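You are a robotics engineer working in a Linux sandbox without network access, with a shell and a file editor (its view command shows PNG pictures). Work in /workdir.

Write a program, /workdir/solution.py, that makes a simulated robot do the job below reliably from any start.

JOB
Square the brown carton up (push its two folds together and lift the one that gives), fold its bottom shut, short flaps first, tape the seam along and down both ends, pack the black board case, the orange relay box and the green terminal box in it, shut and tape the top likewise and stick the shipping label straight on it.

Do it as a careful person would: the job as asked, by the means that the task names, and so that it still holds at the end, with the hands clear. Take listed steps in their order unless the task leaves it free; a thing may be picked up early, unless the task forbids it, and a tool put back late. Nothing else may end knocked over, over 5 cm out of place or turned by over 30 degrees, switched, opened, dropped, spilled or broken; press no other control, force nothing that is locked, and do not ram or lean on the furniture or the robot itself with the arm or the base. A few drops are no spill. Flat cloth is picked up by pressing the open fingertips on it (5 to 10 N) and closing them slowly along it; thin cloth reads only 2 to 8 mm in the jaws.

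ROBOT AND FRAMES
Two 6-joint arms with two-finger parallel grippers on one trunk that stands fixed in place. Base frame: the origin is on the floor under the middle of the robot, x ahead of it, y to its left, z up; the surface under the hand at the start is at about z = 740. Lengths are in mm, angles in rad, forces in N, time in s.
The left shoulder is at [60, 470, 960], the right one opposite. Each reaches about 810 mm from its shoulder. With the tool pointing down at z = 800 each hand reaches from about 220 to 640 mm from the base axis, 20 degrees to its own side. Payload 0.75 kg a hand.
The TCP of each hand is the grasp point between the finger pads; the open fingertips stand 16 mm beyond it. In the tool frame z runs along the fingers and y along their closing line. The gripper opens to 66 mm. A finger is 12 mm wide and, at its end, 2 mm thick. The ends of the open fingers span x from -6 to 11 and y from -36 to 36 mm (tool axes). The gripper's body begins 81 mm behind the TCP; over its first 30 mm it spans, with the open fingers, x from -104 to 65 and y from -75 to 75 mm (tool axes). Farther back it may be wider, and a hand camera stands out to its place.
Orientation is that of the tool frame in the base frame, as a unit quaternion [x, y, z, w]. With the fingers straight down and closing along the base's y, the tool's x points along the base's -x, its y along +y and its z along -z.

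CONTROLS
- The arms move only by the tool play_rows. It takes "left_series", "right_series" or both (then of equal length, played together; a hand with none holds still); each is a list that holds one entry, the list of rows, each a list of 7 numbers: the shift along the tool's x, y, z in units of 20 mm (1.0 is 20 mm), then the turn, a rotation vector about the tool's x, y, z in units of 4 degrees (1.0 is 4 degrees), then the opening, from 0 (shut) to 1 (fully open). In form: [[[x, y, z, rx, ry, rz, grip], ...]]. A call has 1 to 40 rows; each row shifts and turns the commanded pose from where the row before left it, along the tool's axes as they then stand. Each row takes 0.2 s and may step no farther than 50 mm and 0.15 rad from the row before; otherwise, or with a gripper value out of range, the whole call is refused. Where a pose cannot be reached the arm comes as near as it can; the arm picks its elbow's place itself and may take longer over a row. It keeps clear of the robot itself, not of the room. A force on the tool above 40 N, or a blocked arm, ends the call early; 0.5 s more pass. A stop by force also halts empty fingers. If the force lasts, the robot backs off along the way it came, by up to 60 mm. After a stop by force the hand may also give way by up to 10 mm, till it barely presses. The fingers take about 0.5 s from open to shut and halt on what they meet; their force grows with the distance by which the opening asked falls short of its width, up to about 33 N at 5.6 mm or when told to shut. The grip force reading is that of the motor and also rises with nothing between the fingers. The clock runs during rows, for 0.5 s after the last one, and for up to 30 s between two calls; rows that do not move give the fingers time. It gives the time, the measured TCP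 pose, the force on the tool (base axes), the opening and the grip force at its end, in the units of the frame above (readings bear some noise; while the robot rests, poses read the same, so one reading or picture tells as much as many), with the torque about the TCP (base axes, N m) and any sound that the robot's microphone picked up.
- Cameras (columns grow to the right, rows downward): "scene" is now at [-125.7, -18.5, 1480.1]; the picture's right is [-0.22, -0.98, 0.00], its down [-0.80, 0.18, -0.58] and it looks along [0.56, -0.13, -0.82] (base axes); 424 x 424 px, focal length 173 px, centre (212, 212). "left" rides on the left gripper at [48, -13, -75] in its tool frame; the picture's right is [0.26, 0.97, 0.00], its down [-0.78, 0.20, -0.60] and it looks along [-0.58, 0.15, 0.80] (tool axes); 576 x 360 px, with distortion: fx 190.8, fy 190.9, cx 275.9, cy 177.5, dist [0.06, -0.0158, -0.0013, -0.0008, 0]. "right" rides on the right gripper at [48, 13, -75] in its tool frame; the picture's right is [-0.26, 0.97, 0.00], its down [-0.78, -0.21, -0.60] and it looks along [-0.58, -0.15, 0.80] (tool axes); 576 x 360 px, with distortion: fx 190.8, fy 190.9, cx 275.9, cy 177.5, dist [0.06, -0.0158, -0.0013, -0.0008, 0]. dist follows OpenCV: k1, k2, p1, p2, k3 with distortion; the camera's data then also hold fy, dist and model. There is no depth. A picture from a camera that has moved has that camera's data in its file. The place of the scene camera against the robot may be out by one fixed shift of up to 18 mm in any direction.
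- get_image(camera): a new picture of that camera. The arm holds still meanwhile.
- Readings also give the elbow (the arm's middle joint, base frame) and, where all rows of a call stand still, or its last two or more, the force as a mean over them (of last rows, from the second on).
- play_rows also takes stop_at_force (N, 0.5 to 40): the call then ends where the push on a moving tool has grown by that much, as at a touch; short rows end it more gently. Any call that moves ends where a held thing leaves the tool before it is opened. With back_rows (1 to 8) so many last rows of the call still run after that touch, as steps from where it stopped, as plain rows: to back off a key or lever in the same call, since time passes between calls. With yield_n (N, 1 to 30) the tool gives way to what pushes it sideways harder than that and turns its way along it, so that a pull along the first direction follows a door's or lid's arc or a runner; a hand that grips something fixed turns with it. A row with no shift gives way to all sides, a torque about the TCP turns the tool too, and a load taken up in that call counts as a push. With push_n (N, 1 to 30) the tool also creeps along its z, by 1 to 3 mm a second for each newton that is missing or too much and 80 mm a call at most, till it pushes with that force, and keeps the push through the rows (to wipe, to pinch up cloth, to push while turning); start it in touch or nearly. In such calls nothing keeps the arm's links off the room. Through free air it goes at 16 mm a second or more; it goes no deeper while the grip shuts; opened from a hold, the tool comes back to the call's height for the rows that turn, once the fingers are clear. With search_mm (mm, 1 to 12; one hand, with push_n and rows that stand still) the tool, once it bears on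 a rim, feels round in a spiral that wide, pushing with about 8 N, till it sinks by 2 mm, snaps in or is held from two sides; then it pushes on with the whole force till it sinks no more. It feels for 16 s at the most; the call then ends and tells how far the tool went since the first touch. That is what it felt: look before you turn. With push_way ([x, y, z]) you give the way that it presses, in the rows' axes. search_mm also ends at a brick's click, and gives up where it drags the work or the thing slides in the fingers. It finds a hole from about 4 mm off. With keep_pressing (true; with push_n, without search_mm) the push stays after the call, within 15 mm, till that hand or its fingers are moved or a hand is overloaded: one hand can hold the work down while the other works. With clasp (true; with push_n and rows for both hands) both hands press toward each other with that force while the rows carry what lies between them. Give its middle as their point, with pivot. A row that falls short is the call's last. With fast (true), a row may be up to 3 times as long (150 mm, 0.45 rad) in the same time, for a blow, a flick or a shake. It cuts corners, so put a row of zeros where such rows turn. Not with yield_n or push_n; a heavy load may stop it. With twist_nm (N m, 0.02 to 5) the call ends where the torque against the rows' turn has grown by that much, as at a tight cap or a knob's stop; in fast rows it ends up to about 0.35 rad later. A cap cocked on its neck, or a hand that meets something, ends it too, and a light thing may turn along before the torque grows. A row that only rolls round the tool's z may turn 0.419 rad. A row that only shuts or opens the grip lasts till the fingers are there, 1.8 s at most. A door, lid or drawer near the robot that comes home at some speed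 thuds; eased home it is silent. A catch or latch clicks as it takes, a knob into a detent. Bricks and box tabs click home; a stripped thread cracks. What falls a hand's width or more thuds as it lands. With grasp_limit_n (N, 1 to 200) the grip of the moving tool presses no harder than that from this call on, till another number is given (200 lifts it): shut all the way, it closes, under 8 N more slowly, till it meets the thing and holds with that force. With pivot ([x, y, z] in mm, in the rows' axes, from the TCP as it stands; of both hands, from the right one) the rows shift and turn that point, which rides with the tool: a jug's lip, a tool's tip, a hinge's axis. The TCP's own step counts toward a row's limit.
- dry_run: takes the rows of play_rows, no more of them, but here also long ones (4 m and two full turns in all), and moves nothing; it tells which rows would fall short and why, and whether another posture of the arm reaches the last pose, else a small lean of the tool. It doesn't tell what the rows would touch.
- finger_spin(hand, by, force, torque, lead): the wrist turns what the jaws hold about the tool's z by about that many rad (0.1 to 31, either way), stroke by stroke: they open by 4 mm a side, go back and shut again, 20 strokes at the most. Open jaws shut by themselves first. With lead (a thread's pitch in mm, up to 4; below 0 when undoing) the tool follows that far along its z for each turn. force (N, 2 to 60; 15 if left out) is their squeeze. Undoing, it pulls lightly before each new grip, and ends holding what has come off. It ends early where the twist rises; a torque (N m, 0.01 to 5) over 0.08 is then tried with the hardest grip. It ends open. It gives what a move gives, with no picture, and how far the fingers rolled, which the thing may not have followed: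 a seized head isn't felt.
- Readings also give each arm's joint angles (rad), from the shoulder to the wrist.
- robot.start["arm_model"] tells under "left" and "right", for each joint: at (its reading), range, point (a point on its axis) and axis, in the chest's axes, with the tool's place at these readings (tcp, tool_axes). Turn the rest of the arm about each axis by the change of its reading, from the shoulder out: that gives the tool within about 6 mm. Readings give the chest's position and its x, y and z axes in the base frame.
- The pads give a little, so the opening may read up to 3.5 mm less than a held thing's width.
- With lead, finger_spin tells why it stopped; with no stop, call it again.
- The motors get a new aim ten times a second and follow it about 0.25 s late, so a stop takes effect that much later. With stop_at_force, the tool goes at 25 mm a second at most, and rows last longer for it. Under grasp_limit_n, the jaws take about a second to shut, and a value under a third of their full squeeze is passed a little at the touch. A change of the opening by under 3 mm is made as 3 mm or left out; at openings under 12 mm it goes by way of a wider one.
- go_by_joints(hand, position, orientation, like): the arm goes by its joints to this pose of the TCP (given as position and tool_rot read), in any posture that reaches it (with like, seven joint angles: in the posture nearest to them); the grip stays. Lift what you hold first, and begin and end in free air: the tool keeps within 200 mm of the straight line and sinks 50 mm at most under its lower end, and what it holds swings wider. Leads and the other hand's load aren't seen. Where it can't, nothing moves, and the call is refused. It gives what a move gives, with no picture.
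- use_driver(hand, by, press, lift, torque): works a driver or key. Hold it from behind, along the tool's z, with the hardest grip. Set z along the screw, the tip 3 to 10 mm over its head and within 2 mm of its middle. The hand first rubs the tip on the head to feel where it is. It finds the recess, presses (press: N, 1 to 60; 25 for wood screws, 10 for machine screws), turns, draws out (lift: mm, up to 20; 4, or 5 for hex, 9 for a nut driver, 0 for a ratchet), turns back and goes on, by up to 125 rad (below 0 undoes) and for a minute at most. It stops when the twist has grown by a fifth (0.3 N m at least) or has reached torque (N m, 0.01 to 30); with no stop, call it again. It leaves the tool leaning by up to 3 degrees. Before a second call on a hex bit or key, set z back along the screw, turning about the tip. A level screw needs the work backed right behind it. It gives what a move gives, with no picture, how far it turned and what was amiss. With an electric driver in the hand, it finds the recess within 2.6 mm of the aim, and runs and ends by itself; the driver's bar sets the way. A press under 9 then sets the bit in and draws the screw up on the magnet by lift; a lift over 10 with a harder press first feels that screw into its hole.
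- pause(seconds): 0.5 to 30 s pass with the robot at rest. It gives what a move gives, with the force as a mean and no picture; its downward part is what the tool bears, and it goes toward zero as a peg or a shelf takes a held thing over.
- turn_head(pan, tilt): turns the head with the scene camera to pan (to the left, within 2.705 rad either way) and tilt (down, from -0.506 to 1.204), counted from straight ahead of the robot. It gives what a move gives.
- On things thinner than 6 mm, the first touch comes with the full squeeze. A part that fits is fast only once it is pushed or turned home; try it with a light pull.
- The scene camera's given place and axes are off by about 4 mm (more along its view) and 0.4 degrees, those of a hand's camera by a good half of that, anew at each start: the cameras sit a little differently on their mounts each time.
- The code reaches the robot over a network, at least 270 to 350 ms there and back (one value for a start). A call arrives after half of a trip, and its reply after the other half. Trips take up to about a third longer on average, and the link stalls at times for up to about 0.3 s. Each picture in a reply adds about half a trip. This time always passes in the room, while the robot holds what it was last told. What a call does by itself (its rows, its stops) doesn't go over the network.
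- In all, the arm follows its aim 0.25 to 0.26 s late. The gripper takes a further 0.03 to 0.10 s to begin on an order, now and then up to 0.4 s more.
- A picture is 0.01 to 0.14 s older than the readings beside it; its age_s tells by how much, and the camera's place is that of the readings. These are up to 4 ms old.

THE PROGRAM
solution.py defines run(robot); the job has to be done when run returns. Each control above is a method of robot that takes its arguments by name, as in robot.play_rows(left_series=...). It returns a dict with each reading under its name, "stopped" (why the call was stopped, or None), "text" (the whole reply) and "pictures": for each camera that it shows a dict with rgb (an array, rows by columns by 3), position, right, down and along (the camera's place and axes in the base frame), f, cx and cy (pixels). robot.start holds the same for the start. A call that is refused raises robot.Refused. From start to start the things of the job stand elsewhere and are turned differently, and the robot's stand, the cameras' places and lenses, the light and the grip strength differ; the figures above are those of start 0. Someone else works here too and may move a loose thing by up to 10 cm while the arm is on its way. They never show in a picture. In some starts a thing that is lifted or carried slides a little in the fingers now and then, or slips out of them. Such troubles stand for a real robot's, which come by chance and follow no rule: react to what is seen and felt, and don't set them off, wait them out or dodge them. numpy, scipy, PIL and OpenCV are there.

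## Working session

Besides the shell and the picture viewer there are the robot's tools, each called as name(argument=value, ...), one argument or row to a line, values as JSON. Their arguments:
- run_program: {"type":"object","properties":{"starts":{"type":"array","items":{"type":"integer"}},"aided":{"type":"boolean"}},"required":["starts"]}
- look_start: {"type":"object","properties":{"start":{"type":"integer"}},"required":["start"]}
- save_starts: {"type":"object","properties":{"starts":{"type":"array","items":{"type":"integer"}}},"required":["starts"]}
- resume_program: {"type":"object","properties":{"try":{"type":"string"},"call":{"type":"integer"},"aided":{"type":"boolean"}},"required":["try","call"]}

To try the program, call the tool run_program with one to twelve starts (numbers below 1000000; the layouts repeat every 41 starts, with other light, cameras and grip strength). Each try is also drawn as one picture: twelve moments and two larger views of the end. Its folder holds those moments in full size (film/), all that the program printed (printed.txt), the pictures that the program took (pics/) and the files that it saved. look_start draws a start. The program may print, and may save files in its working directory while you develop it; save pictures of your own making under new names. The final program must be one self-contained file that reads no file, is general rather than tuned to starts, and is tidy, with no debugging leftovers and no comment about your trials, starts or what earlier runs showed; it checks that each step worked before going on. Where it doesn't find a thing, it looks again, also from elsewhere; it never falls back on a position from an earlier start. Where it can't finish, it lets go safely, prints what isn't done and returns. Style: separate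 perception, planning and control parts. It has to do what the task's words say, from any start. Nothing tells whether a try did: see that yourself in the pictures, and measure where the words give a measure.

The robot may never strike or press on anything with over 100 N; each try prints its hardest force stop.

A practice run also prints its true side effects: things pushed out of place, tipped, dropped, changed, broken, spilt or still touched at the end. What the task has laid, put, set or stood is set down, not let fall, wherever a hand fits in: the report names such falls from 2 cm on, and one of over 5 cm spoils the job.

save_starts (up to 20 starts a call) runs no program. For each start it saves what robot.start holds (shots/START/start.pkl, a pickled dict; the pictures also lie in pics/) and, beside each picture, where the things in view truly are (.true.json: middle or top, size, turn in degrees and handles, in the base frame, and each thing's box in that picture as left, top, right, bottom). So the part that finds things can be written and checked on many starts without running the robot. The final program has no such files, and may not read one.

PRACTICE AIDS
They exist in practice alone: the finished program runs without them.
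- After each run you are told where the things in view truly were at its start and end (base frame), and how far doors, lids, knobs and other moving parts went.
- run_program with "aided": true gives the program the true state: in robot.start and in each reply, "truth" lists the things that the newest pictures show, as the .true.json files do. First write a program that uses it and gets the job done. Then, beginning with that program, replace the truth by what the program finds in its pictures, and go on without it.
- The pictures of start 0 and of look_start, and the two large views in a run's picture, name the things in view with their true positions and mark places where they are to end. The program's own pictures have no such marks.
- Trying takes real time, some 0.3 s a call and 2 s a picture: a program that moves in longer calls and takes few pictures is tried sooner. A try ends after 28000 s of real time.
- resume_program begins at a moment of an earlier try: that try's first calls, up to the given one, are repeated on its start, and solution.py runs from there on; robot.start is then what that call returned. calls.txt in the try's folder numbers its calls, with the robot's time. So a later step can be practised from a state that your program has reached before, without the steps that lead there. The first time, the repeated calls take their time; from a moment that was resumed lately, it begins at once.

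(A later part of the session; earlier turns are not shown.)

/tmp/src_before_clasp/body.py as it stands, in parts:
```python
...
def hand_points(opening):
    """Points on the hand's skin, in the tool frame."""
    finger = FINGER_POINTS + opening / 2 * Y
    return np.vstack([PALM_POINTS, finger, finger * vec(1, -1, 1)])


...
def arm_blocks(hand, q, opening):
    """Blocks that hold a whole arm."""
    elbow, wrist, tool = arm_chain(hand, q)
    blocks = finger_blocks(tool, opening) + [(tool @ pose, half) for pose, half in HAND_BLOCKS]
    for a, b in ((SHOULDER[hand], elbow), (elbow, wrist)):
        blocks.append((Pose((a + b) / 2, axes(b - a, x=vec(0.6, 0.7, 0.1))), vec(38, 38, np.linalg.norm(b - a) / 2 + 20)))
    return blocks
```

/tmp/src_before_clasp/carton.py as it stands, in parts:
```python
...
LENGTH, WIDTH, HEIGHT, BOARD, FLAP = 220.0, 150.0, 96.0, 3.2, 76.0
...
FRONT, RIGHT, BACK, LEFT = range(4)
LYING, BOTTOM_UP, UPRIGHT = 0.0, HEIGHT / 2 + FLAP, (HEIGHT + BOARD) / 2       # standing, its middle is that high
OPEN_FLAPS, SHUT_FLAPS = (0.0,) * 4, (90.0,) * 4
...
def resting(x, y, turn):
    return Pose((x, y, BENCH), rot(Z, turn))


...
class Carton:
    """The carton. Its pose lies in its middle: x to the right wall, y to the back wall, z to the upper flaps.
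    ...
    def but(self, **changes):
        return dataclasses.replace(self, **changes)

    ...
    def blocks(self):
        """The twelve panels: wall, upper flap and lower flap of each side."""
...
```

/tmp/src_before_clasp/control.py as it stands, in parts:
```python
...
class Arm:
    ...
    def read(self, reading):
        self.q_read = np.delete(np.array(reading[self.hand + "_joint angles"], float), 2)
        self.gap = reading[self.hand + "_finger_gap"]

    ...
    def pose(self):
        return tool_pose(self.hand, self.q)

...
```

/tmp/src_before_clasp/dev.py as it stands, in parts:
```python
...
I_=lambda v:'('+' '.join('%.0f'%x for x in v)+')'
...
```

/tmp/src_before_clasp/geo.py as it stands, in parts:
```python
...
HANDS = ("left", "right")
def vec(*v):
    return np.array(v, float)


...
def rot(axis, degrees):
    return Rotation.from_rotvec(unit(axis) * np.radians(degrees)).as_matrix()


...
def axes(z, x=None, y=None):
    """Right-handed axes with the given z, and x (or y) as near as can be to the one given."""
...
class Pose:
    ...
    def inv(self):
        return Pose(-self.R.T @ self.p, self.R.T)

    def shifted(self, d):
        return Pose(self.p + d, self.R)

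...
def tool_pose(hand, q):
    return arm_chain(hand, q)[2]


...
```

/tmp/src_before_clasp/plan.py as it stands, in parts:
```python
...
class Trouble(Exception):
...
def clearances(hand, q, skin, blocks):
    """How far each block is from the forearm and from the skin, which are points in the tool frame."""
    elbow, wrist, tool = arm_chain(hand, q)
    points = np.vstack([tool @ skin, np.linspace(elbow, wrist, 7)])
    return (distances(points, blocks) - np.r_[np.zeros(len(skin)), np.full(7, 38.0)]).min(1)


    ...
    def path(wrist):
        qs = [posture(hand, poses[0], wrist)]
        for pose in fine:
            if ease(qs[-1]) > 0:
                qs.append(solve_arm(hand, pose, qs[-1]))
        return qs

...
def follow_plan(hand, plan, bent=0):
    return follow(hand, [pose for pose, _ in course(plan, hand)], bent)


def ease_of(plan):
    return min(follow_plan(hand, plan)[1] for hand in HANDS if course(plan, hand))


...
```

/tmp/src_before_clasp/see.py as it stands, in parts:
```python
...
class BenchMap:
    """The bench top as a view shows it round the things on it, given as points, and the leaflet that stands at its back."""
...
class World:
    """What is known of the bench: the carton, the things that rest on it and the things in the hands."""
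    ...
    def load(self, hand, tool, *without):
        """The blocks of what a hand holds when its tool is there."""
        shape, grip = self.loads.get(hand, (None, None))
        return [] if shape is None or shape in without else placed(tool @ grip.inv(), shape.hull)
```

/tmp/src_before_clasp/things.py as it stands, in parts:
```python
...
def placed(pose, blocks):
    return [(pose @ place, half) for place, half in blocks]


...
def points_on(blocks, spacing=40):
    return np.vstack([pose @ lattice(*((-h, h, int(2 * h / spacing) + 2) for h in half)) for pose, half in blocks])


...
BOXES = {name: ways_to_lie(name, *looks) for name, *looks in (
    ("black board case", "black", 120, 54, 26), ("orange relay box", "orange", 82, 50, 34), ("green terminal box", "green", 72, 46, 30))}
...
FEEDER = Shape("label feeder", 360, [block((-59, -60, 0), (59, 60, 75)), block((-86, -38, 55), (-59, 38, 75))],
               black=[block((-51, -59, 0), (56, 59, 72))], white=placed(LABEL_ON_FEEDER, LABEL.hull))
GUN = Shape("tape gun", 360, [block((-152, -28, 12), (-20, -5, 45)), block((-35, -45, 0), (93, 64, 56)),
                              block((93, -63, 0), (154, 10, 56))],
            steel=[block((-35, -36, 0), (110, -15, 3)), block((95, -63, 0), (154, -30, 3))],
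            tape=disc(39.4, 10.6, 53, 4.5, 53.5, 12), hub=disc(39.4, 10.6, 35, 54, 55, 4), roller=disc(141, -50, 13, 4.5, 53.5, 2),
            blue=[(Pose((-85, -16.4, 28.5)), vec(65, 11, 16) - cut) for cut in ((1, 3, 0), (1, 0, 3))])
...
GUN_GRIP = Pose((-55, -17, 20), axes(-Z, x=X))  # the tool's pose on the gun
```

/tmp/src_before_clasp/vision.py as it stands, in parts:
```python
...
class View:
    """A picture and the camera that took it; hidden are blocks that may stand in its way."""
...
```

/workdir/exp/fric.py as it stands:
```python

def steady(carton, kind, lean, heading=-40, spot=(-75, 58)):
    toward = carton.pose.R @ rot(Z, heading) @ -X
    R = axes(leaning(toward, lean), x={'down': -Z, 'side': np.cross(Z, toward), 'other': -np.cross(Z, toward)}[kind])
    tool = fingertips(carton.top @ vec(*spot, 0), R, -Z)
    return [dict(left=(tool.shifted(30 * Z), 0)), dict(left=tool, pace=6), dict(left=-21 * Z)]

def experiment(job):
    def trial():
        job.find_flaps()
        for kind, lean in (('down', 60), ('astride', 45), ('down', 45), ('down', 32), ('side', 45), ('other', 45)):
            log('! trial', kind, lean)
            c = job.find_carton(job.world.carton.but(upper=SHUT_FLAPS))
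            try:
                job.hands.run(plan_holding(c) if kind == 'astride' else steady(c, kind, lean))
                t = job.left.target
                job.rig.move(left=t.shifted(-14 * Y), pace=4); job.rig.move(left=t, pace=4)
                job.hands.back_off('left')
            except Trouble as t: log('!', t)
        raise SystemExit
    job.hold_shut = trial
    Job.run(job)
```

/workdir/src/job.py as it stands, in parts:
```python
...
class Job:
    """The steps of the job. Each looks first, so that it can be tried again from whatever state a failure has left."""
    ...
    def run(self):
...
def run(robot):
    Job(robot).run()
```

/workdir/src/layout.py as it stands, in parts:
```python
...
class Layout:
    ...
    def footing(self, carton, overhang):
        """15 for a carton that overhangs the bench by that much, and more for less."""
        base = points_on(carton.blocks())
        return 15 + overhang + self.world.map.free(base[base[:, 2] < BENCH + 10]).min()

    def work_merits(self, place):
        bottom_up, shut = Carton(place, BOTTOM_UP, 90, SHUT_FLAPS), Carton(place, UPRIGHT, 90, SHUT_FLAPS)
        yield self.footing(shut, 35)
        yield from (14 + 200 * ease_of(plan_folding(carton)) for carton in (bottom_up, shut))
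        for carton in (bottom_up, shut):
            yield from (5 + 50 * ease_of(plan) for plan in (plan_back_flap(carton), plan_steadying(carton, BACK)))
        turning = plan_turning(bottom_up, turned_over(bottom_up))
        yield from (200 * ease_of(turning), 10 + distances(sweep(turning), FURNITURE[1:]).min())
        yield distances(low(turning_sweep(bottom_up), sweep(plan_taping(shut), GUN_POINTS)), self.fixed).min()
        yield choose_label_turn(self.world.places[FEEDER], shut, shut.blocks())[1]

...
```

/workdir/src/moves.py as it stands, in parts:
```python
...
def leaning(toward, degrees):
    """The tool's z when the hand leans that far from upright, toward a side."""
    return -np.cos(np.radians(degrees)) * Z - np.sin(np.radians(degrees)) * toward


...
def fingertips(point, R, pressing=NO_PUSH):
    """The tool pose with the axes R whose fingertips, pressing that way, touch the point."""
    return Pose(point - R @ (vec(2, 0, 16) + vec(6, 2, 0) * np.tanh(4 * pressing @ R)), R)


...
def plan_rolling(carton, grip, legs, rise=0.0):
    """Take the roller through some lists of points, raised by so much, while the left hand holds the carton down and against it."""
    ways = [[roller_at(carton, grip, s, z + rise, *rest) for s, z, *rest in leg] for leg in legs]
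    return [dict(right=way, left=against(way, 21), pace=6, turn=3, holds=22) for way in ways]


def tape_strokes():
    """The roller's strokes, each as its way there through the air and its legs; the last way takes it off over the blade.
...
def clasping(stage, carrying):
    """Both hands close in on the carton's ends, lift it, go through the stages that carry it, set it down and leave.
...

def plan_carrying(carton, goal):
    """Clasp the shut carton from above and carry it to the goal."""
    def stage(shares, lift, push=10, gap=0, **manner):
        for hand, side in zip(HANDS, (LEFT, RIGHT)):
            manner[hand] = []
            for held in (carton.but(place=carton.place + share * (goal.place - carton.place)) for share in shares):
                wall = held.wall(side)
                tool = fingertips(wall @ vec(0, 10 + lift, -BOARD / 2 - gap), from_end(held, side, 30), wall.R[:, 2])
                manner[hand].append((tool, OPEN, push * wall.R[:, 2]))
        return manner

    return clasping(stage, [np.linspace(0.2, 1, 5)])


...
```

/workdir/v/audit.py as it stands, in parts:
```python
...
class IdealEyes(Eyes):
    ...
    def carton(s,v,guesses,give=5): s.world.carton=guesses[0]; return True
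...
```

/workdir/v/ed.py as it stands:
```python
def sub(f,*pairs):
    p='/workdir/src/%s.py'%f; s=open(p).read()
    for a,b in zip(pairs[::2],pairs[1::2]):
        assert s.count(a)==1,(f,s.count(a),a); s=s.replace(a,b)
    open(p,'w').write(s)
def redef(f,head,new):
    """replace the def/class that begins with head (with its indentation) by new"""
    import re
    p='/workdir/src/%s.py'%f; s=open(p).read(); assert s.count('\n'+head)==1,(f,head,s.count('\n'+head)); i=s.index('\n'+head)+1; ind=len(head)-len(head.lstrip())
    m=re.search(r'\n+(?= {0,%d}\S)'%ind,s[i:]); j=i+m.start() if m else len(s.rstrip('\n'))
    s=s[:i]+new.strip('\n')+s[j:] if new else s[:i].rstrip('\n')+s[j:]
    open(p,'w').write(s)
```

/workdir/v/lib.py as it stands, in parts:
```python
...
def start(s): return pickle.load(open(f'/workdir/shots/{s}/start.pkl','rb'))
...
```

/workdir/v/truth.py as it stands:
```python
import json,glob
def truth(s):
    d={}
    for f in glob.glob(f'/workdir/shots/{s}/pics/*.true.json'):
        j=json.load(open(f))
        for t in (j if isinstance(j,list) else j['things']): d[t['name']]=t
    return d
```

resume_program(
  try="068_start0",
  call=276,
  aided=true,
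)

```text
start 0: the program ran to its end; ended at 727 s after 21 calls; force stops 0; side effects: none; picture: runs/073_start0/film.png
truly, at the start (base frame, mm): brown carton middle [450.0, -179.0, 742.0], turned -90.0 degrees; black board case middle [496.0, 172.0, 753.0], turned -68.0 degrees; brown carton inside top [408.0, -179.0, 818.0], turned -90.0 degrees; orange relay box middle [396.0, 31.0, 757.0], turned 24.0 degrees; green terminal box middle [489.0, 36.0, 755.0], turned -88.0 degrees; shipping label middle [648.0, 83.0, 815.0], turned -78.0 degrees; brown carton back bottom flap middle [364.0, -329.0, 751.0], turned to 0.0 degrees (shut 90.0, open 0.0); brown carton back wall middle [450.0, -329.0, 751.0], turned to 178.0 degrees (shut 90.0, open 0.0); brown carton front bottom flap middle [364.0, -179.0, 742.0], turned to 0.0 degrees (shut 90.0, open 0.0); brown carton left bottom flap middle [367.0, -144.0, 748.0], turned to 0.0 degrees (shut 90.0, open 0.0); brown carton left wall middle [450.0, -144.0, 748.0], turned to 2.0 degrees (shut 90.0, open 0.0); brown carton back top flap middle [537.0, -329.0, 751.0], turned to 0.0 degrees (shut 90.0, open 0.0); brown carton front top flap middle [536.0, -179.0, 742.0], turned to 0.0 degrees (shut 90.0, open 0.0); brown carton left top flap middle [532.0, -144.0, 748.0], turned to 0.0 degrees (shut 90.0, open 0.0); label feeder middle [674.0, 88.0, 777.0], turned -78.0 degrees
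truly, at the end (base frame, mm): brown carton middle [290.0, -131.0, 859.0], turned -91.0 degrees; black board case middle [496.0, 172.0, 753.0], turned -68.0 degrees; brown carton inside top [366.0, -132.0, 903.0], turned -91.0 degrees; orange relay box middle [401.0, 111.0, 757.0], turned -60.0 degrees; green terminal box middle [489.0, 36.0, 755.0], turned -88.0 degrees; shipping label middle [648.0, 83.0, 815.0], turned -78.0 degrees; brown carton left bottom flap middle [365.0, -61.0, 906.0], turned to 89.7 degrees (shut 90.0, open 0.0); brown carton left wall middle [368.0, -23.0, 861.0], turned to 87.8 degrees (shut 90.0, open 0.0); brown carton back bottom flap middle [404.0, -138.0, 911.0], turned to 90.1 degrees (shut 90.0, open 0.0); brown carton front bottom flap middle [327.0, -132.0, 908.0], turned to 90.0 degrees (shut 90.0, open 0.0); brown carton back wall middle [444.0, -138.0, 864.0], turned to 92.2 degrees (shut 90.0, open 0.0); brown carton front top flap middle [294.0, -131.0, 772.0], turned to 1.0 degrees (shut 90.0, open 0.0); label feeder middle [674.0, 88.0, 777.0], turned -78.0 degrees
truly, parts that move: brown carton back bottom flap turns from 90 (shut) to 0 (open) degrees: 0 at the start, 0 to 90.1 on the way, 90.1 at the end; brown carton back wall turns from 90 (shut) to 0 (open) degrees: 178 at the start, 92.2 to 178 on the way, 92.2 at the end; brown carton front bottom flap turns from 90 (shut) to 0 (open) degrees: 0 at the start, 0 to 90 on the way, 90 at the end; brown carton left bottom flap turns from 90 (shut) to 0 (open) degrees: 0 at the start, 0 to 89.8 on the way, 89.7 at the end; brown carton left wall turns from 90 (shut) to 0 (open) degrees: 2 at the start, 2 to 87.8 on the way, 87.8 at the end; brown carton back top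 flap turns from 90 (shut) to 0 (open) degrees: 0 at the start, 0 to 1.4 on the way, 1.4 at the end; brown carton front top flap turns from 90 (shut) to 0 (open) degrees: 0 at the start, 0 to 1 on the way, 1 at the end; brown carton left top flap turns from 90 (shut) to 0 (open) degrees: 0 at the start, 0 to 0 on the way, 0 at the end
```

```bash
cd /workdir; ./lg 73_0 276 2>/dev/null | cut -c1-190 | grep -E "F\(|!|carton"
```

```text
*277 carton bu (361 -137 -92) a87 (49 88 48 88) f0.92 f0.70 f0.92
*278 carton bu (361 -137 -92) a87 (49 88 49 88) f0.91 f0.70 f0.91
! trial down 60
*279 carton bu (359 -138 -91) a86 (90 90 90 90) f0.97
! the left arm cannot reach all the way
! trial astride 45
*280 carton bu (359 -138 -91) a86 (90 90 90 90) f0.97
#286 L(359 -80 933) e(-1 3 -23)2 F(2 -2 4)
!#289 auto pictures
#290 L(363 -82 928) e(3 -0 -3)2 F(0 2 25) |carton (288 -138 858) y-91 t88
#291 L(370 -92 929) e(10 5 -2)1 F(-10 18 19) |carton (294 -148 859) y-91 t88
#292 L(368 -80 928) e(8 2 -2)2 F(10 -12 14) |carton (294 -137 859) y-91 t88
#293 L(372 -39 972) e(2 -0 1)1 |carton (290 -131 859) y-91 t88
! trial down 45
*294 carton bu (365 -134 -90) a86 (90 90 90 90) err(-1 1 2 1) a88 f0.99
! the left arm cannot reach all the way
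! trial down 32
*295 carton bu (365 -134 -89) a85 (90 90 90 90) err(-1 1 2 1) a88 f0.99
! the left arm cannot reach all the way
! trial side 45
*296 carton bu (365 -134 -89) a85 (90 90 90 90) err(-1 1 2 1) a88 f0.98
! the left arm cannot reach all the way
! trial other 45
*297 carton bu (365 -134 -89) a85 (90 90 90 90) err(-1 1 2 1) a88 f0.98
! the left arm cannot reach all the way
! exit
```

```bash
cd /workdir && sed -i "s/heading=-40, spot=(-75, 58)/heading=-12, spot=(-75, 50)/; s/(('down', 60), ('astride', 45), ('down', 45), ('down', 32), ('side', 45), ('other', 45))/(('down', 60), ('down', 50), ('down', 40), ('side', 50), ('other', 50))/" exp/fric.py && cat > /tmp/t.py <<'E'
import sys,re; sys.path.insert(0,'/workdir/v')
from lib import *
exec(open('/workdir/exp/fric.py').read())
c=Carton(vec(361,-137,-91),BOTTOM_UP,90)
for kind,lean in (('down', 60), ('down', 50), ('down', 40), ('side', 50), ('other', 50)):
    print(kind,lean,['%.2f'%ease_of(steady(c,kind,lean,h)) for h in (-25,-12,0,12)])
E
python3 /tmp/t.py; ./mk 68_0 5 276 exp=exp/fric.py
```

```text
down 60 ['0.30', '0.46', '0.57', '0.37']
down 50 ['0.29', '0.46', '0.56', '0.43']
down 40 ['0.10', '0.41', '0.51', '0.57']
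side 50 ['0.28', '0.45', '0.55', '0.42']
other 50 ['0.31', '0.47', '0.56', '0.33']
resume 068_start0 call 276
07:31:05 2775 lines
```

resume_program(
  try="068_start0",
  call=276,
  aided=true,
)

```text
start 0: the program ran to its end; ended at 771 s after 35 calls; force stops 0; side effects: sp carton back bottom is still touched; picture: runs/074_start0/film.png
truly, at the start (base frame, mm): brown carton middle [450.0, -179.0, 742.0], turned -90.0 degrees; black board case middle [496.0, 172.0, 753.0], turned -68.0 degrees; brown carton inside top [408.0, -179.0, 818.0], turned -90.0 degrees; orange relay box middle [396.0, 31.0, 757.0], turned 24.0 degrees; green terminal box middle [489.0, 36.0, 755.0], turned -88.0 degrees; shipping label middle [648.0, 83.0, 815.0], turned -78.0 degrees; brown carton back bottom flap middle [364.0, -329.0, 751.0], turned to 0.0 degrees (shut 90.0, open 0.0); brown carton back wall middle [450.0, -329.0, 751.0], turned to 178.0 degrees (shut 90.0, open 0.0); brown carton front bottom flap middle [364.0, -179.0, 742.0], turned to 0.0 degrees (shut 90.0, open 0.0); brown carton left bottom flap middle [367.0, -144.0, 748.0], turned to 0.0 degrees (shut 90.0, open 0.0); brown carton left wall middle [450.0, -144.0, 748.0], turned to 2.0 degrees (shut 90.0, open 0.0); brown carton back top flap middle [537.0, -329.0, 751.0], turned to 0.0 degrees (shut 90.0, open 0.0); brown carton front top flap middle [536.0, -179.0, 742.0], turned to 0.0 degrees (shut 90.0, open 0.0); brown carton left top flap middle [532.0, -144.0, 748.0], turned to 0.0 degrees (shut 90.0, open 0.0); label feeder middle [674.0, 88.0, 777.0], turned -78.0 degrees
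truly, at the end (base frame, mm): brown carton middle [292.0, -64.0, 880.0], turned -95.0 degrees; black board case middle [496.0, 172.0, 753.0], turned -68.0 degrees; brown carton inside top [364.0, -81.0, 926.0], turned -95.0 degrees; orange relay box middle [401.0, 111.0, 757.0], turned -60.0 degrees; green terminal box middle [489.0, 36.0, 755.0], turned -88.0 degrees; brown carton left bottom flap middle [369.0, -13.0, 945.0], turned to 89.7 degrees (shut 90.0, open 0.0); brown carton left wall middle [378.0, 34.0, 910.0], turned to 87.8 degrees (shut 90.0, open 0.0); brown carton back bottom flap middle [402.0, -92.0, 933.0], turned to 89.9 degrees (shut 90.0, open 0.0); brown carton back wall middle [444.0, -85.0, 889.0], turned to 92.2 degrees (shut 90.0, open 0.0); brown carton front bottom flap middle [325.0, -79.0, 930.0], turned to 89.9 degrees (shut 90.0, open 0.0); brown carton back top flap middle [452.0, -66.0, 805.0], turned to -0.7 degrees (shut 90.0, open 0.0); brown carton front top flap middle [300.0, -45.0, 797.0], turned to 1.0 degrees (shut 90.0, open 0.0); label feeder middle [674.0, 88.0, 777.0], turned -78.0 degrees
truly, parts that move: brown carton back bottom flap turns from 90 (shut) to 0 (open) degrees: 0 at the start, 0 to 90 on the way, 89.9 at the end; brown carton back wall turns from 90 (shut) to 0 (open) degrees: 178 at the start, 92.2 to 178 on the way, 92.2 at the end; brown carton front bottom flap turns from 90 (shut) to 0 (open) degrees: 0 at the start, 0 to 90 on the way, 89.9 at the end; brown carton left bottom flap turns from 90 (shut) to 0 (open) degrees: 0 at the start, 0 to 89.7 on the way, 89.7 at the end; brown carton left wall turns from 90 (shut) to 0 (open) degrees: 2 at the start, 2 to 87.8 on the way, 87.8 at the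 end; brown carton back top flap turns from 90 (shut) to 0 (open) degrees: 0 at the start, -0.7 to 9.8 on the way, -0.7 at the end; brown carton front top flap turns from 90 (shut) to 0 (open) degrees: 0 at the start, 0 to 1 on the way, 1 at the end; brown carton left top flap turns from 90 (shut) to 0 (open) degrees: 0 at the start, 0 to 0 on the way, 0 at the end
```

```bash
cd /workdir; ./lg 74_0 276 2>/dev/null | cut -c1-190 | grep -E "F\(|!|carton"
```

```text
*277 carton bu (362 -138 -92) a87 (49 88 49 88) f0.92 f0.70 f0.92
*278 carton bu (362 -137 -92) a87 (49 88 48 88) f0.92 f0.70 f0.92
! trial down 60
*279 carton bu (359 -138 -91) a86 (90 90 90 90) f0.97
#283 L(412 -56 927) e(-1 -2 -1)1 F(-1 0 21)
#284 L(411 -71 927) e(-1 -3 -2)1 F(-9 9 19)
#285 L(410 -56 927) e(-3 -2 -1)0 F(8 -7 12)
! trial down 50
*287 carton bu (359 -138 -91) a86 (90 90 90 90) err(-2 1 3 1) a88 f0.96
#291 L(410 -59 929) e(-1 -3 -1)1 F(-3 4 22)
#292 L(410 -73 930) e(-2 -3 -0)1 F(-11 10 18)
#293 L(409 -58 928) e(-2 -2 -2)1 F(9 -9 14)
! trial down 40
*295 carton bu (359 -138 -91) a86 (90 90 90 90) err(-2 1 3 1) a88 f0.97
#299 L(412 -59 929) e(2 -0 -2)1 F(-5 7 23)
#300 L(423 -64 929) e(13 9 -2)1 F(-13 18 20) |carton (296 -139 859) y-91 t88 BT=9
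#301 L(410 -61 930) e(-1 -2 -1)0 F(11 -13 15) |carton (278 -125 858) y-96 t88 BT=2
! trial side 50
*303 carton bu (355 -131 -92) a85 (90 90 90 90) err(-1 0 3 2) a88 f0.97
#307 L(414 -47 922) e(1 1 -4)1 F(-3 3 20) |carton (281 -122 859) y-94 t88
#308 L(425 -52 921) e(13 10 -4)1 F(-11 15 18) |carton (293 -128 859) y-94 t88 BT=10
#309 L(411 -49 922) e(-2 -2 -4)1 F(11 -13 11) |carton (277 -122 859) y-95 t88 BT=0
#310 L(422 -6 963) e(-1 -1 3)0 |carton (292 -64 880) y-95 t86
! trial other 50
*311 carton bu (386 -83 -109) a84 (90 90 90 90) err(18 -8 -21 -13) a88 f0.33 s0.42 f0.59
! the left arm cannot reach all the way
! exit
```

```bash
cd /workdir && cat v/audit.py | head -60 | cut -c1-220; ls shots | wc -l
```

```text
import sys; sys.path.insert(0,'/workdir/v')
import lib; from lib import *
import traceback
NAMES={'label feeder':FEEDER,'blue tape gun':GUN,**{n:b[0] for n,b in BOXES.items()}}
_Rig=Rig
class IdealRig(Rig):
    def __init__(s,robot): _Rig.__init__(s,robot); s.rows=0; s.worst={}; s.step=''
    def note(s,k,v):
        k=(s.step,k); s.worst[k]=min(s.worst.get(k,1e9),v)
    def play(s,paths,rest=0):
        s.heard="rip"
        for h,path in paths.items():
            a=s.arms[h]; s.rows+=(len(path)+rest+5)/len(paths); o=s.arms['left' if h=='right' else 'right']
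            for q,op,push in path[::-3]:
                s.note('ease '+h,ease(q)*100)
                skin=np.vstack([hand_points(max(op,a.gap))]+[points_on([i]) for i in s.world.load(h,Pose())])
                for shape,pose in s.world.places.items():
                    if tool_pose(h,q).gap(pose)[0]<500 and shape is not s.target: s.note(shape.name.split()[0]+' '+h,clearances(h,q,skin,placed(pose,shape.hull)).min()+5)
                if s.world.map: s.note('leaflet '+h,clearances(h,q,skin,[s.world.map.leaflet]).min()+5)
                s.note('stand '+h,clearances(h,q,skin,FURNITURE[1:]).min())
                if abs(push).max()>3: s.note('q3 '+h,np.degrees(q[2])-45)
            a.goal=a.q_read=q=path[-1][0]; a.opening=path[-1][1]; a.push=path[-1][2]
            if a.opening>0 or not getattr(a,'held',0): a.gap=a.opening; a.held=0
    def move(s,holds=None,**k):
        if holds: a=s.arms['right' if k.get('right') is not None else 'left']; a.held=a.gap=holds
        _Rig.move(s,holds=holds,**k)
    def jump(s,h,q): a=s.arms[h]; a.goal=a.q_read=q; a.exact=True; s.rows+=10
    def look(s,c): s.rows+=3
class IdealEyes(Eyes):
    def views(s,*a): return []
    def flat_carton(s,v): s.world.carton=Carton(s.flat); return True
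    def calibrate(s,v): pass
    def bench(s):
        S=s.S; hid=s.world.blocks()
        for h in HANDS: hid+=arm_blocks(h,np.delete(np.array(S[h+'_joint angles']),2),66)
        v=View(S["pictures"]["scene"]); v.hidden=hid; s.world.map=BenchMap(v,points_on(s.world.blocks(Carton)))
    def carton(s,v,guesses,give=5): s.world.carton=guesses[0]; return True
    def thing(s,v,shape,*a):
        if shape not in s.world.places: s.world.places[shape]=s.true[shape]
        return True
    def closely(s,shape,h): s.rig.target=shape; return True
    def gun_grip(s): return GUN_GRIP
    def share(s,cam,pts,paint,*a):
        if paint=="lit tape": return 1.*(s.world.carton.stance==BOTTOM_UP)
        if paint=="print" and cam=="scene": s.lab=getattr(s,"lab",-1)+1; return s.lab
        return 1
LAY=pickle.load(open('/workdir/v/layouts.pkl','rb'))
Rig,Eyes=IdealRig,IdealEyes
def layout_of(n):
    flat,P=LAY[n][:2]; return None,{sh:resting(*P[sh.name]) for sh in NAMES.values()},flat
def plot(job,cloud=None):
    W=job.world; im=np.full((600,1300,3),255,np.uint8); px=lambda p:np.c_[400-p[:,1],780-p[:,0]].astype(np.int32)
    def poly(b,c):
        for pose,half in b: cv2.polylines(im,[cv2.convexHull(px(pose@(CORNERS*half)))],True,c,1)
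    if job.layout:
        for p in job.layout.taken if cloud is None else cloud:
            if p[2]<830: cv2.circle(im,tuple(map(int,px(p[None])[0])),2,(255,0,0) if p[2]<785 else (255,190,190),-1)
    poly(W.blocks(),(0,0,0)); poly([W.map.leaflet],(0,0,255)); cv2.polylines(im,[px(vec(W.map.near,W.map.left,0)+np.array([(600,0,0),(0,0,0),(0,-1400,0.)]))],False,(0,160,0),2)
    return cv2.resize(im,None,fx=.5,fy=.5,interpolation=cv2.INTER_AREA)
def audit(n,verbose=False,skip_cal=True):
40
```

```bash
cd /workdir && sed -n 60,100p v/audit.py | cut -c1-260; cat > /tmp/t.py <<'E'
import sys,re; sys.path.insert(0,'/workdir/v')
from lib import *
LAY=pickle.load(open('/workdir/v/layouts.pkl','rb'))
print(type(LAY),len(LAY[0]),LAY[0][2:])
out=[]
for n in range(40):
    S=start(n); v=View(S["pictures"]["scene"]); flat,P=LAY[n][:2]
    W=World(); W.carton=Carton(flat); W.places={sh:resting(*P[sh.name]) for sh in [FEEDER,GUN]+[b[0] for b in BOXES.values()]}
    hid=W.blocks()
    for h in HANDS: hid+=arm_blocks(h,np.delete(np.array(S[h+'_joint angles']),2),66)
    v.hidden=hid; m=BenchMap(v,points_on(W.blocks(Carton))); out.append((int(m.near),n))
print(sorted(out))
E
python3 /tmp/t.py
```

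```text
def audit(n,verbose=False,skip_cal=True):
    S=start(n); T,true,flat=layout_of(n)
    for shape in NAMES.values():
        if shape not in true: print(n,'missing',shape.name); true[shape]=resting(600,300,0) if shape is not GUN else resting(470,-600,0)
    lib.Rig,lib.Eyes=IdealRig,IdealEyes; lib.print=lambda *a:None
    job=Job(types.SimpleNamespace(start=S)); rig=job.rig; rig.world=job.world; rig.target=None; e=job.eyes; e.S,e.T,e.true,e.flat=S,T,true,flat
    ev=[]; t0=time.time()
    def spy(o,name,f):
        g=getattr(o,name)
        def w(*a,**k): r=g(*a,**k); ev.append(f(r,*a)); return r
        setattr(o,name,w)
    I=lambda v:'(%s)'%' '.join('%.0f'%x for x in v)
    spy(job,'set_box_down',lambda r,h,b,g:'%s:%s%s'%(b.name[0],h[0].upper(),I(place_of(g))))
    spy(job,'grasp_gun',lambda r,p:'G'+I(place_of(job.world.places[GUN]))+(str(job.gun_roll) if len(r)==6 else 's'))
    spy(job.hands,'park',lambda *a:setattr(rig,'target',None) or '')
    for name,step in job.steps():
        rig.step=name.split()[0]+name[-3:]; t1=time.time()
        try:
            if skip_cal and name.startswith('find the carton'): job.hands.park(*HANDS); e.flat_carton(None)
            else:
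                if 'label' in name: rig.target=FEEDER
                step()
        except Trouble as tr:
            ev.append('FAIL %s: %s'%(name,tr))
            if verbose: traceback.print_exc()
            break
        if name.startswith('find the other'):
            L=job.layout; ev.append(' '.join(k+I(getattr(L,k)) for k,d in (('flat',FLAT_SPOT),('work',WORK_SPOT),('pack',PACK_SPOT)) if (getattr(L,k)!=d).any()))
            spy(L,'choose_nudge',lambda r,b:(setattr(rig,'target',b),'N%s:%s%s'%(b.name[0],list(r[0][0])[0][0],I(place_of(r[1]))))[1]); spy(L,'choose_drag',lambda r,f:'D'+''.join(h[0] for h in HANDS if h in r[0][0]))
        if verbose: print(name,'%.1f s cpu'%(time.time()-t1),rig.rows/5)
    print(n,I(flat),'%.0fs cpu%.0f'%(rig.rows/5,time.time()-t0),*[x for x,_ in itertools.groupby(x for x in ev if x)],'|',*['%s/%s=%.0f'%(*k,v) for k,v in rig.worst.items() if v<(3 if not verbose else 15) and k[1]!="stand right"],flush=True)
    return job
if __name__=='__main__':
    ims=[plot(audit(int(n),len(sys.argv)==2)) for n in sys.argv[1:]]
    if len(ims)<9: tile(ims,min(2,len(ims)))
<class 'dict'> 4 (0, (array([ 938.6, -225. ,  801.5]), array([[ 0.9,  0. ,  0.5],
       [ 0. ,  1. ,  0. ],
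       [-0.5,  0. ,  0.9]]), array([100., 230., 180.])))
[(220, 4), (225, 5), (237, 15), (240, 16), (240, 30), (240, 33), (245, 1), (245, 7), (245, 10), (245, 14), (245, 17), (245, 18), (245, 20), (245, 28), (245, 35), (245, 39), (250, 3), (250, 26), (250, 31), (255, 6), (255, 9), (255, 29), (255, 34), (260, 11), (260, 21), (260, 23), (265, 22), (275, 36), (280, 19), (285, 2), (290, 24), (290, 38), (295, 32), (300, 27), (305, 12), (305, 13), (305, 37), (310, 8), (310, 25), (345, 0)]
```

```bash
cd /workdir && cat > /tmp/t.py <<'E'
import sys,re; sys.path.insert(0,'/workdir/v')
from lib import *
def steady(carton, lean, heading, spot):
    toward = carton.pose.R @ rot(Z, heading) @ -X
    R = axes(leaning(toward, lean), x=-Z)
    tool = fingertips(carton.top @ vec(*spot, 0), R, -Z)
    return [dict(left=(tool.shifted(30 * Z), 0)), dict(left=tool, pace=6), dict(left=-21 * Z)]
Cs=[Carton(p,st,90,SHUT_FLAPS) for p in (vec(380,-170,-65),vec(435,-170,-66),vec(350,-190,-72)) for st in (BOTTOM_UP,UPRIGHT)]
clouds=[]
for C in Cs:
    legs=[leg for way,legs in tape_strokes()[3:] for leg in ([way] if way else [])+legs]
    pl=plan_rolling(C,GUN_GRIP,legs); path,_=follow_plan('right',pl)
    B=[]
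    for q in path[::2]: B+=placed(tool_pose('right',q)@GUN_GRIP.inv(),GUN.hull)+arm_blocks('right',q,22)
    clouds.append(B)
print(GUN.hull and [(I_(p.p),I_(h)) for p,h in GUN.hull])
for lean in (60,43):
  for spot in ((-75,58),(-50,58),(-20,58)):
    for heading in (-40,-55,-70):
        o=''
        for C,B in zip(Cs,clouds):
            pl=steady(C,lean,heading,spot); path,e=follow_plan('left',pl)
            if e>0:
                sk=hand_points(0); cl=clearances('left',path[-1],sk,B).min()
                o+=' | %3.0f %.2f q3 %2.0f'%(cl,e,np.degrees(path[-1][2]))
            else: o+=' |       x       '
        print(lean,spot,heading,o)
E
python3 /tmp/t.py
```

```text
[('(-86 -16 28)', '(66 12 16)'), ('(29 10 28)', '(64 54 28)'), ('(124 -26 28)', '(30 36 28)')]
60 (-75, 58) -40  |  17 0.43 q3 65 |  17 0.31 q3 66 |  17 0.22 q3 40 |  17 0.11 q3 43 |  17 0.34 q3 54 |  17 0.22 q3 56
60 (-75, 58) -55  |  23 0.22 q3 41 |  23 0.12 q3 44 |       x        |       x        |       x        |       x       
60 (-75, 58) -70  |       x        |       x        |       x        |       x        |       x        |       x       
60 (-50, 58) -40  |  17 0.34 q3 54 |  17 0.22 q3 56 |       x        |       x        |  17 0.22 q3 40 |  17 0.11 q3 43
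60 (-50, 58) -55  |       x        |       x        |       x        |       x        |       x        |       x       
60 (-50, 58) -70  |       x        |       x        |       x        |       x        |       x        |       x       
60 (-20, 58) -40  |  17 0.17 q3 35 |  17 0.07 q3 39 |       x        |       x        |       x        |       x       
60 (-20, 58) -55  |       x        |       x        |       x        |       x        |       x        |       x       
60 (-20, 58) -70  |       x        |       x        |       x        |       x        |       x        |       x       
43 (-75, 58) -40  |   1 0.40 q3 51 |   1 0.31 q3 56 |       x        |   1 0.03 q3 25 |   1 0.25 q3 38 |   1 0.21 q3 45
43 (-75, 58) -55  |       x        |   7 0.12 q3 35 |       x        |       x        |       x        |       x       
43 (-75, 58) -70  |       x        |       x        |       x        |       x        |       x        |       x       
43 (-50, 58) -40  |   1 0.17 q3 34 |   1 0.19 q3 42 |       x        |       x        |       x        |       x       
43 (-50, 58) -55  |       x        |       x        |       x        |       x        |       x        |       x       
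43 (-50, 58) -70  |       x        |       x        |       x        |       x        |       x        |       x       
43 (-20, 58) -40  |       x        |       x        |       x        |       x        |       x        |       x       
43 (-20, 58) -55  |       x        |       x        |       x        |       x        |       x        |       x       
43 (-20, 58) -70  |       x        |       x        |       x        |       x        |       x        |       x       
```

```bash
cd /workdir && python3 - <<'E'
import sys; sys.path.insert(0,'/workdir/v')
from ed import *
redef('moves','def plan_carrying(','''def plan_carrying(carton, goal):
    """Clasp the shut carton from above and carry it to the goal. The fingers' narrow sides would slip, so their backs bear on it."""
    def stage(shares, lift, push=10, gap=0, **manner):
        for hand, side in zip(HANDS, (LEFT, RIGHT)):
            manner[hand] = []
            for held in (carton.but(place=carton.place + share * (goal.place - carton.place)) for share in shares):
                wall = held.wall(side)
                inward, R = wall.R[:, 2], axes(leaning(-wall.R[:, 2], 32), x=-held.pose.R[:, 1])
                manner[hand].append((fingertips(wall @ vec(0, 12 + lift, -BOARD / 2 - gap), R, inward), 0, push * inward))
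        return manner

    return clasping(stage, [np.linspace(0.2, 1, 5)])
''')
sub('layout','self.footing(shut, 35)','self.footing(shut, 25)')
E
cat > exp/c2.py <<'E'

def experiment(job):
    def boom(): raise SystemExit
    job.take_gun = boom
    Job.run(job)
E
./mk 68_0 5 276 exp=exp/c2.py
```

```text
resume 068_start0 call 276
07:35:26 2758 lines
```

resume_program(
  try="068_start0",
  call=276,
  aided=true,
)

```text
start 0: the program ran to its end; ended at 691 s after 0 calls; force stops 0; side effects: none; picture: runs/075_start0/film.png
truly, at the start (base frame, mm): brown carton middle [450.0, -179.0, 742.0], turned -90.0 degrees; black board case middle [496.0, 172.0, 753.0], turned -68.0 degrees; brown carton inside top [408.0, -179.0, 818.0], turned -90.0 degrees; orange relay box middle [396.0, 31.0, 757.0], turned 24.0 degrees; green terminal box middle [489.0, 36.0, 755.0], turned -88.0 degrees; shipping label middle [648.0, 83.0, 815.0], turned -78.0 degrees; brown carton back bottom flap middle [364.0, -329.0, 751.0], turned to 0.0 degrees (shut 90.0, open 0.0); brown carton back wall middle [450.0, -329.0, 751.0], turned to 178.0 degrees (shut 90.0, open 0.0); brown carton front bottom flap middle [364.0, -179.0, 742.0], turned to 0.0 degrees (shut 90.0, open 0.0); brown carton left bottom flap middle [367.0, -144.0, 748.0], turned to 0.0 degrees (shut 90.0, open 0.0); brown carton left wall middle [450.0, -144.0, 748.0], turned to 2.0 degrees (shut 90.0, open 0.0); brown carton back top flap middle [537.0, -329.0, 751.0], turned to 0.0 degrees (shut 90.0, open 0.0); brown carton front top flap middle [536.0, -179.0, 742.0], turned to 0.0 degrees (shut 90.0, open 0.0); brown carton left top flap middle [532.0, -144.0, 748.0],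 turned to 0.0 degrees (shut 90.0, open 0.0); label feeder middle [674.0, 88.0, 777.0], turned -78.0 degrees
truly, at the end (base frame, mm): brown carton middle [284.0, -134.0, 858.0], turned -92.0 degrees; black board case middle [496.0, 172.0, 753.0], turned -68.0 degrees; brown carton inside top [359.0, -136.0, 903.0], turned -92.0 degrees; orange relay box middle [401.0, 111.0, 757.0], turned -60.0 degrees; green terminal box middle [489.0, 36.0, 755.0], turned -88.0 degrees; shipping label middle [648.0, 83.0, 815.0], turned -78.0 degrees
truly, parts that move: brown carton back bottom flap turns from 90 (shut) to 0 (open) degrees: 0 at the start, 0 to 0 on the way, 0 at the end; brown carton back wall turns from 90 (shut) to 0 (open) degrees: 178 at the start, 178 to 178 on the way, 178 at the end; brown carton front bottom flap turns from 90 (shut) to 0 (open) degrees: 0 at the start, 0 to 0 on the way, 0 at the end; brown carton left bottom flap turns from 90 (shut) to 0 (open) degrees: 0 at the start, 0 to 0 on the way, 0 at the end; brown carton left wall turns from 90 (shut) to 0 (open) degrees: 2 at the start, 2 to 2 on the way, 2 at the end; brown carton back top flap turns from 90 (shut) to 0 (open) degrees: 0 at the start, 0 to 0 on the way, 0 at the end; brown carton front top flap turns from 90 (shut) to 0 (open) degrees: 0 at the start, 0 to 0 on the way, 0 at the end; brown carton left top flap turns from 90 (shut) to 0 (open) degrees: 0 at the start, 0 to 0 on the way, 0 at the end
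```

```bash
cd /workdir; ./lg 75_0 276 2>/dev/null | cut -c1-190 | grep -E "F\(|!|carton"; v/aud 0 8 25 12 37 27 3 13
```

```text
0 (450 -180 -90) 1275s cpu12 flat(435 -190 -72) work(425 -140 -71) pack(435 -255 -110) Dlr Gs o:L(420 150 -60) b:L(395 -35 135) o:L(395 -35 -25) g:L(380 -35 155) | square up/q3 left=2 foldhut/ease left=1 tapetom/q3 left=-2 tapetop/q3 left=1 stick on/label left
8 (483 -268 -84) 1349s cpu18 flat(405 -190 -68) work(405 -180 -65) pack(405 -255 -110) Dr b:L(440 70 180) g:R(340 50 -90) Dlr g:R(340 130 -120) | square up/q3 left=3 stick on/label left=-4
25 (474 -302 -66) 1341s cpu25 flat(405 -190 -68) work(425 -190 -65) pack(405 -255 -110) Dr Gs g:R(620 -150 -120) o:L(400 90 120) Nb:r(485 21 70) b:R(365 -35 -25) g:R(350 -35 155) | tapetom/q3 left=-5 tapetop/q3 left=-3 stick on/ease left=3 stick on/label left=
12 (473 -225 -75) 1284s cpu13 flat(405 -190 -68) work(405 -180 -65) pack(395 -255 -110) Dr Gs o:L(380 110 150) g:L(420 190 -120) | stick on/label left=-4
37 (496 -176 -93) 1273s cpu11 flat(405 -170 -72) work(405 -170 -65) pack(395 -255 -110) Dlr Gs o:L(380 130 0) | stick on/label left=-3
27 (584 -263 -95) 1312s cpu19 flat(405 -210 -64) work(395 -190 -59) pack(395 -255 -110) Dr o:R(460 50 -150) Dlr g:L(380 70 -120) Dr | stick on/label left=-4
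3 (346 -207 -80) 1259s cpu24 flat(360 -210 -68) work(345 -190 -71) Dlr g:L(540 150 180) | stick on/stand left=-3 stick on/label left=-4
13 (464 -186 -88) 1306s cpu15 flat(405 -190 -68) work(415 -190 -59) pack(395 -255 -110) Dlr g:R(480 30 90) o:L(500 110 -30) | stick on/label left=-4
```

```bash
cd /workdir && grep -n "footing" src/*.py && sed -n '/def work_merits/,/^    def [a-z_]*(/p' src/layout.py | head -70
```

```text
src/layout.py:133:    def footing(self, carton, overhang):
src/layout.py:140:        yield self.footing(shut, 25)
src/layout.py:151:        yield self.footing(flat, 65)
src/layout.py:159:        yield self.footing(carton, 25)
    def work_merits(self, place):
        bottom_up, shut = Carton(place, BOTTOM_UP, 90, SHUT_FLAPS), Carton(place, UPRIGHT, 90, SHUT_FLAPS)
        yield self.footing(shut, 25)
        yield from (14 + 200 * ease_of(plan_folding(carton)) for carton in (bottom_up, shut))
        for carton in (bottom_up, shut):
            yield from (5 + 50 * ease_of(plan) for plan in (plan_back_flap(carton), plan_steadying(carton, BACK)))
        turning = plan_turning(bottom_up, turned_over(bottom_up))
        yield from (200 * ease_of(turning), 10 + distances(sweep(turning), FURNITURE[1:]).min())
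        yield distances(low(turning_sweep(bottom_up), sweep(plan_taping(shut), GUN_POINTS)), self.fixed).min()
        yield choose_label_turn(self.world.places[FEEDER], shut, shut.blocks())[1]

    def flat_merits(self, place):
```

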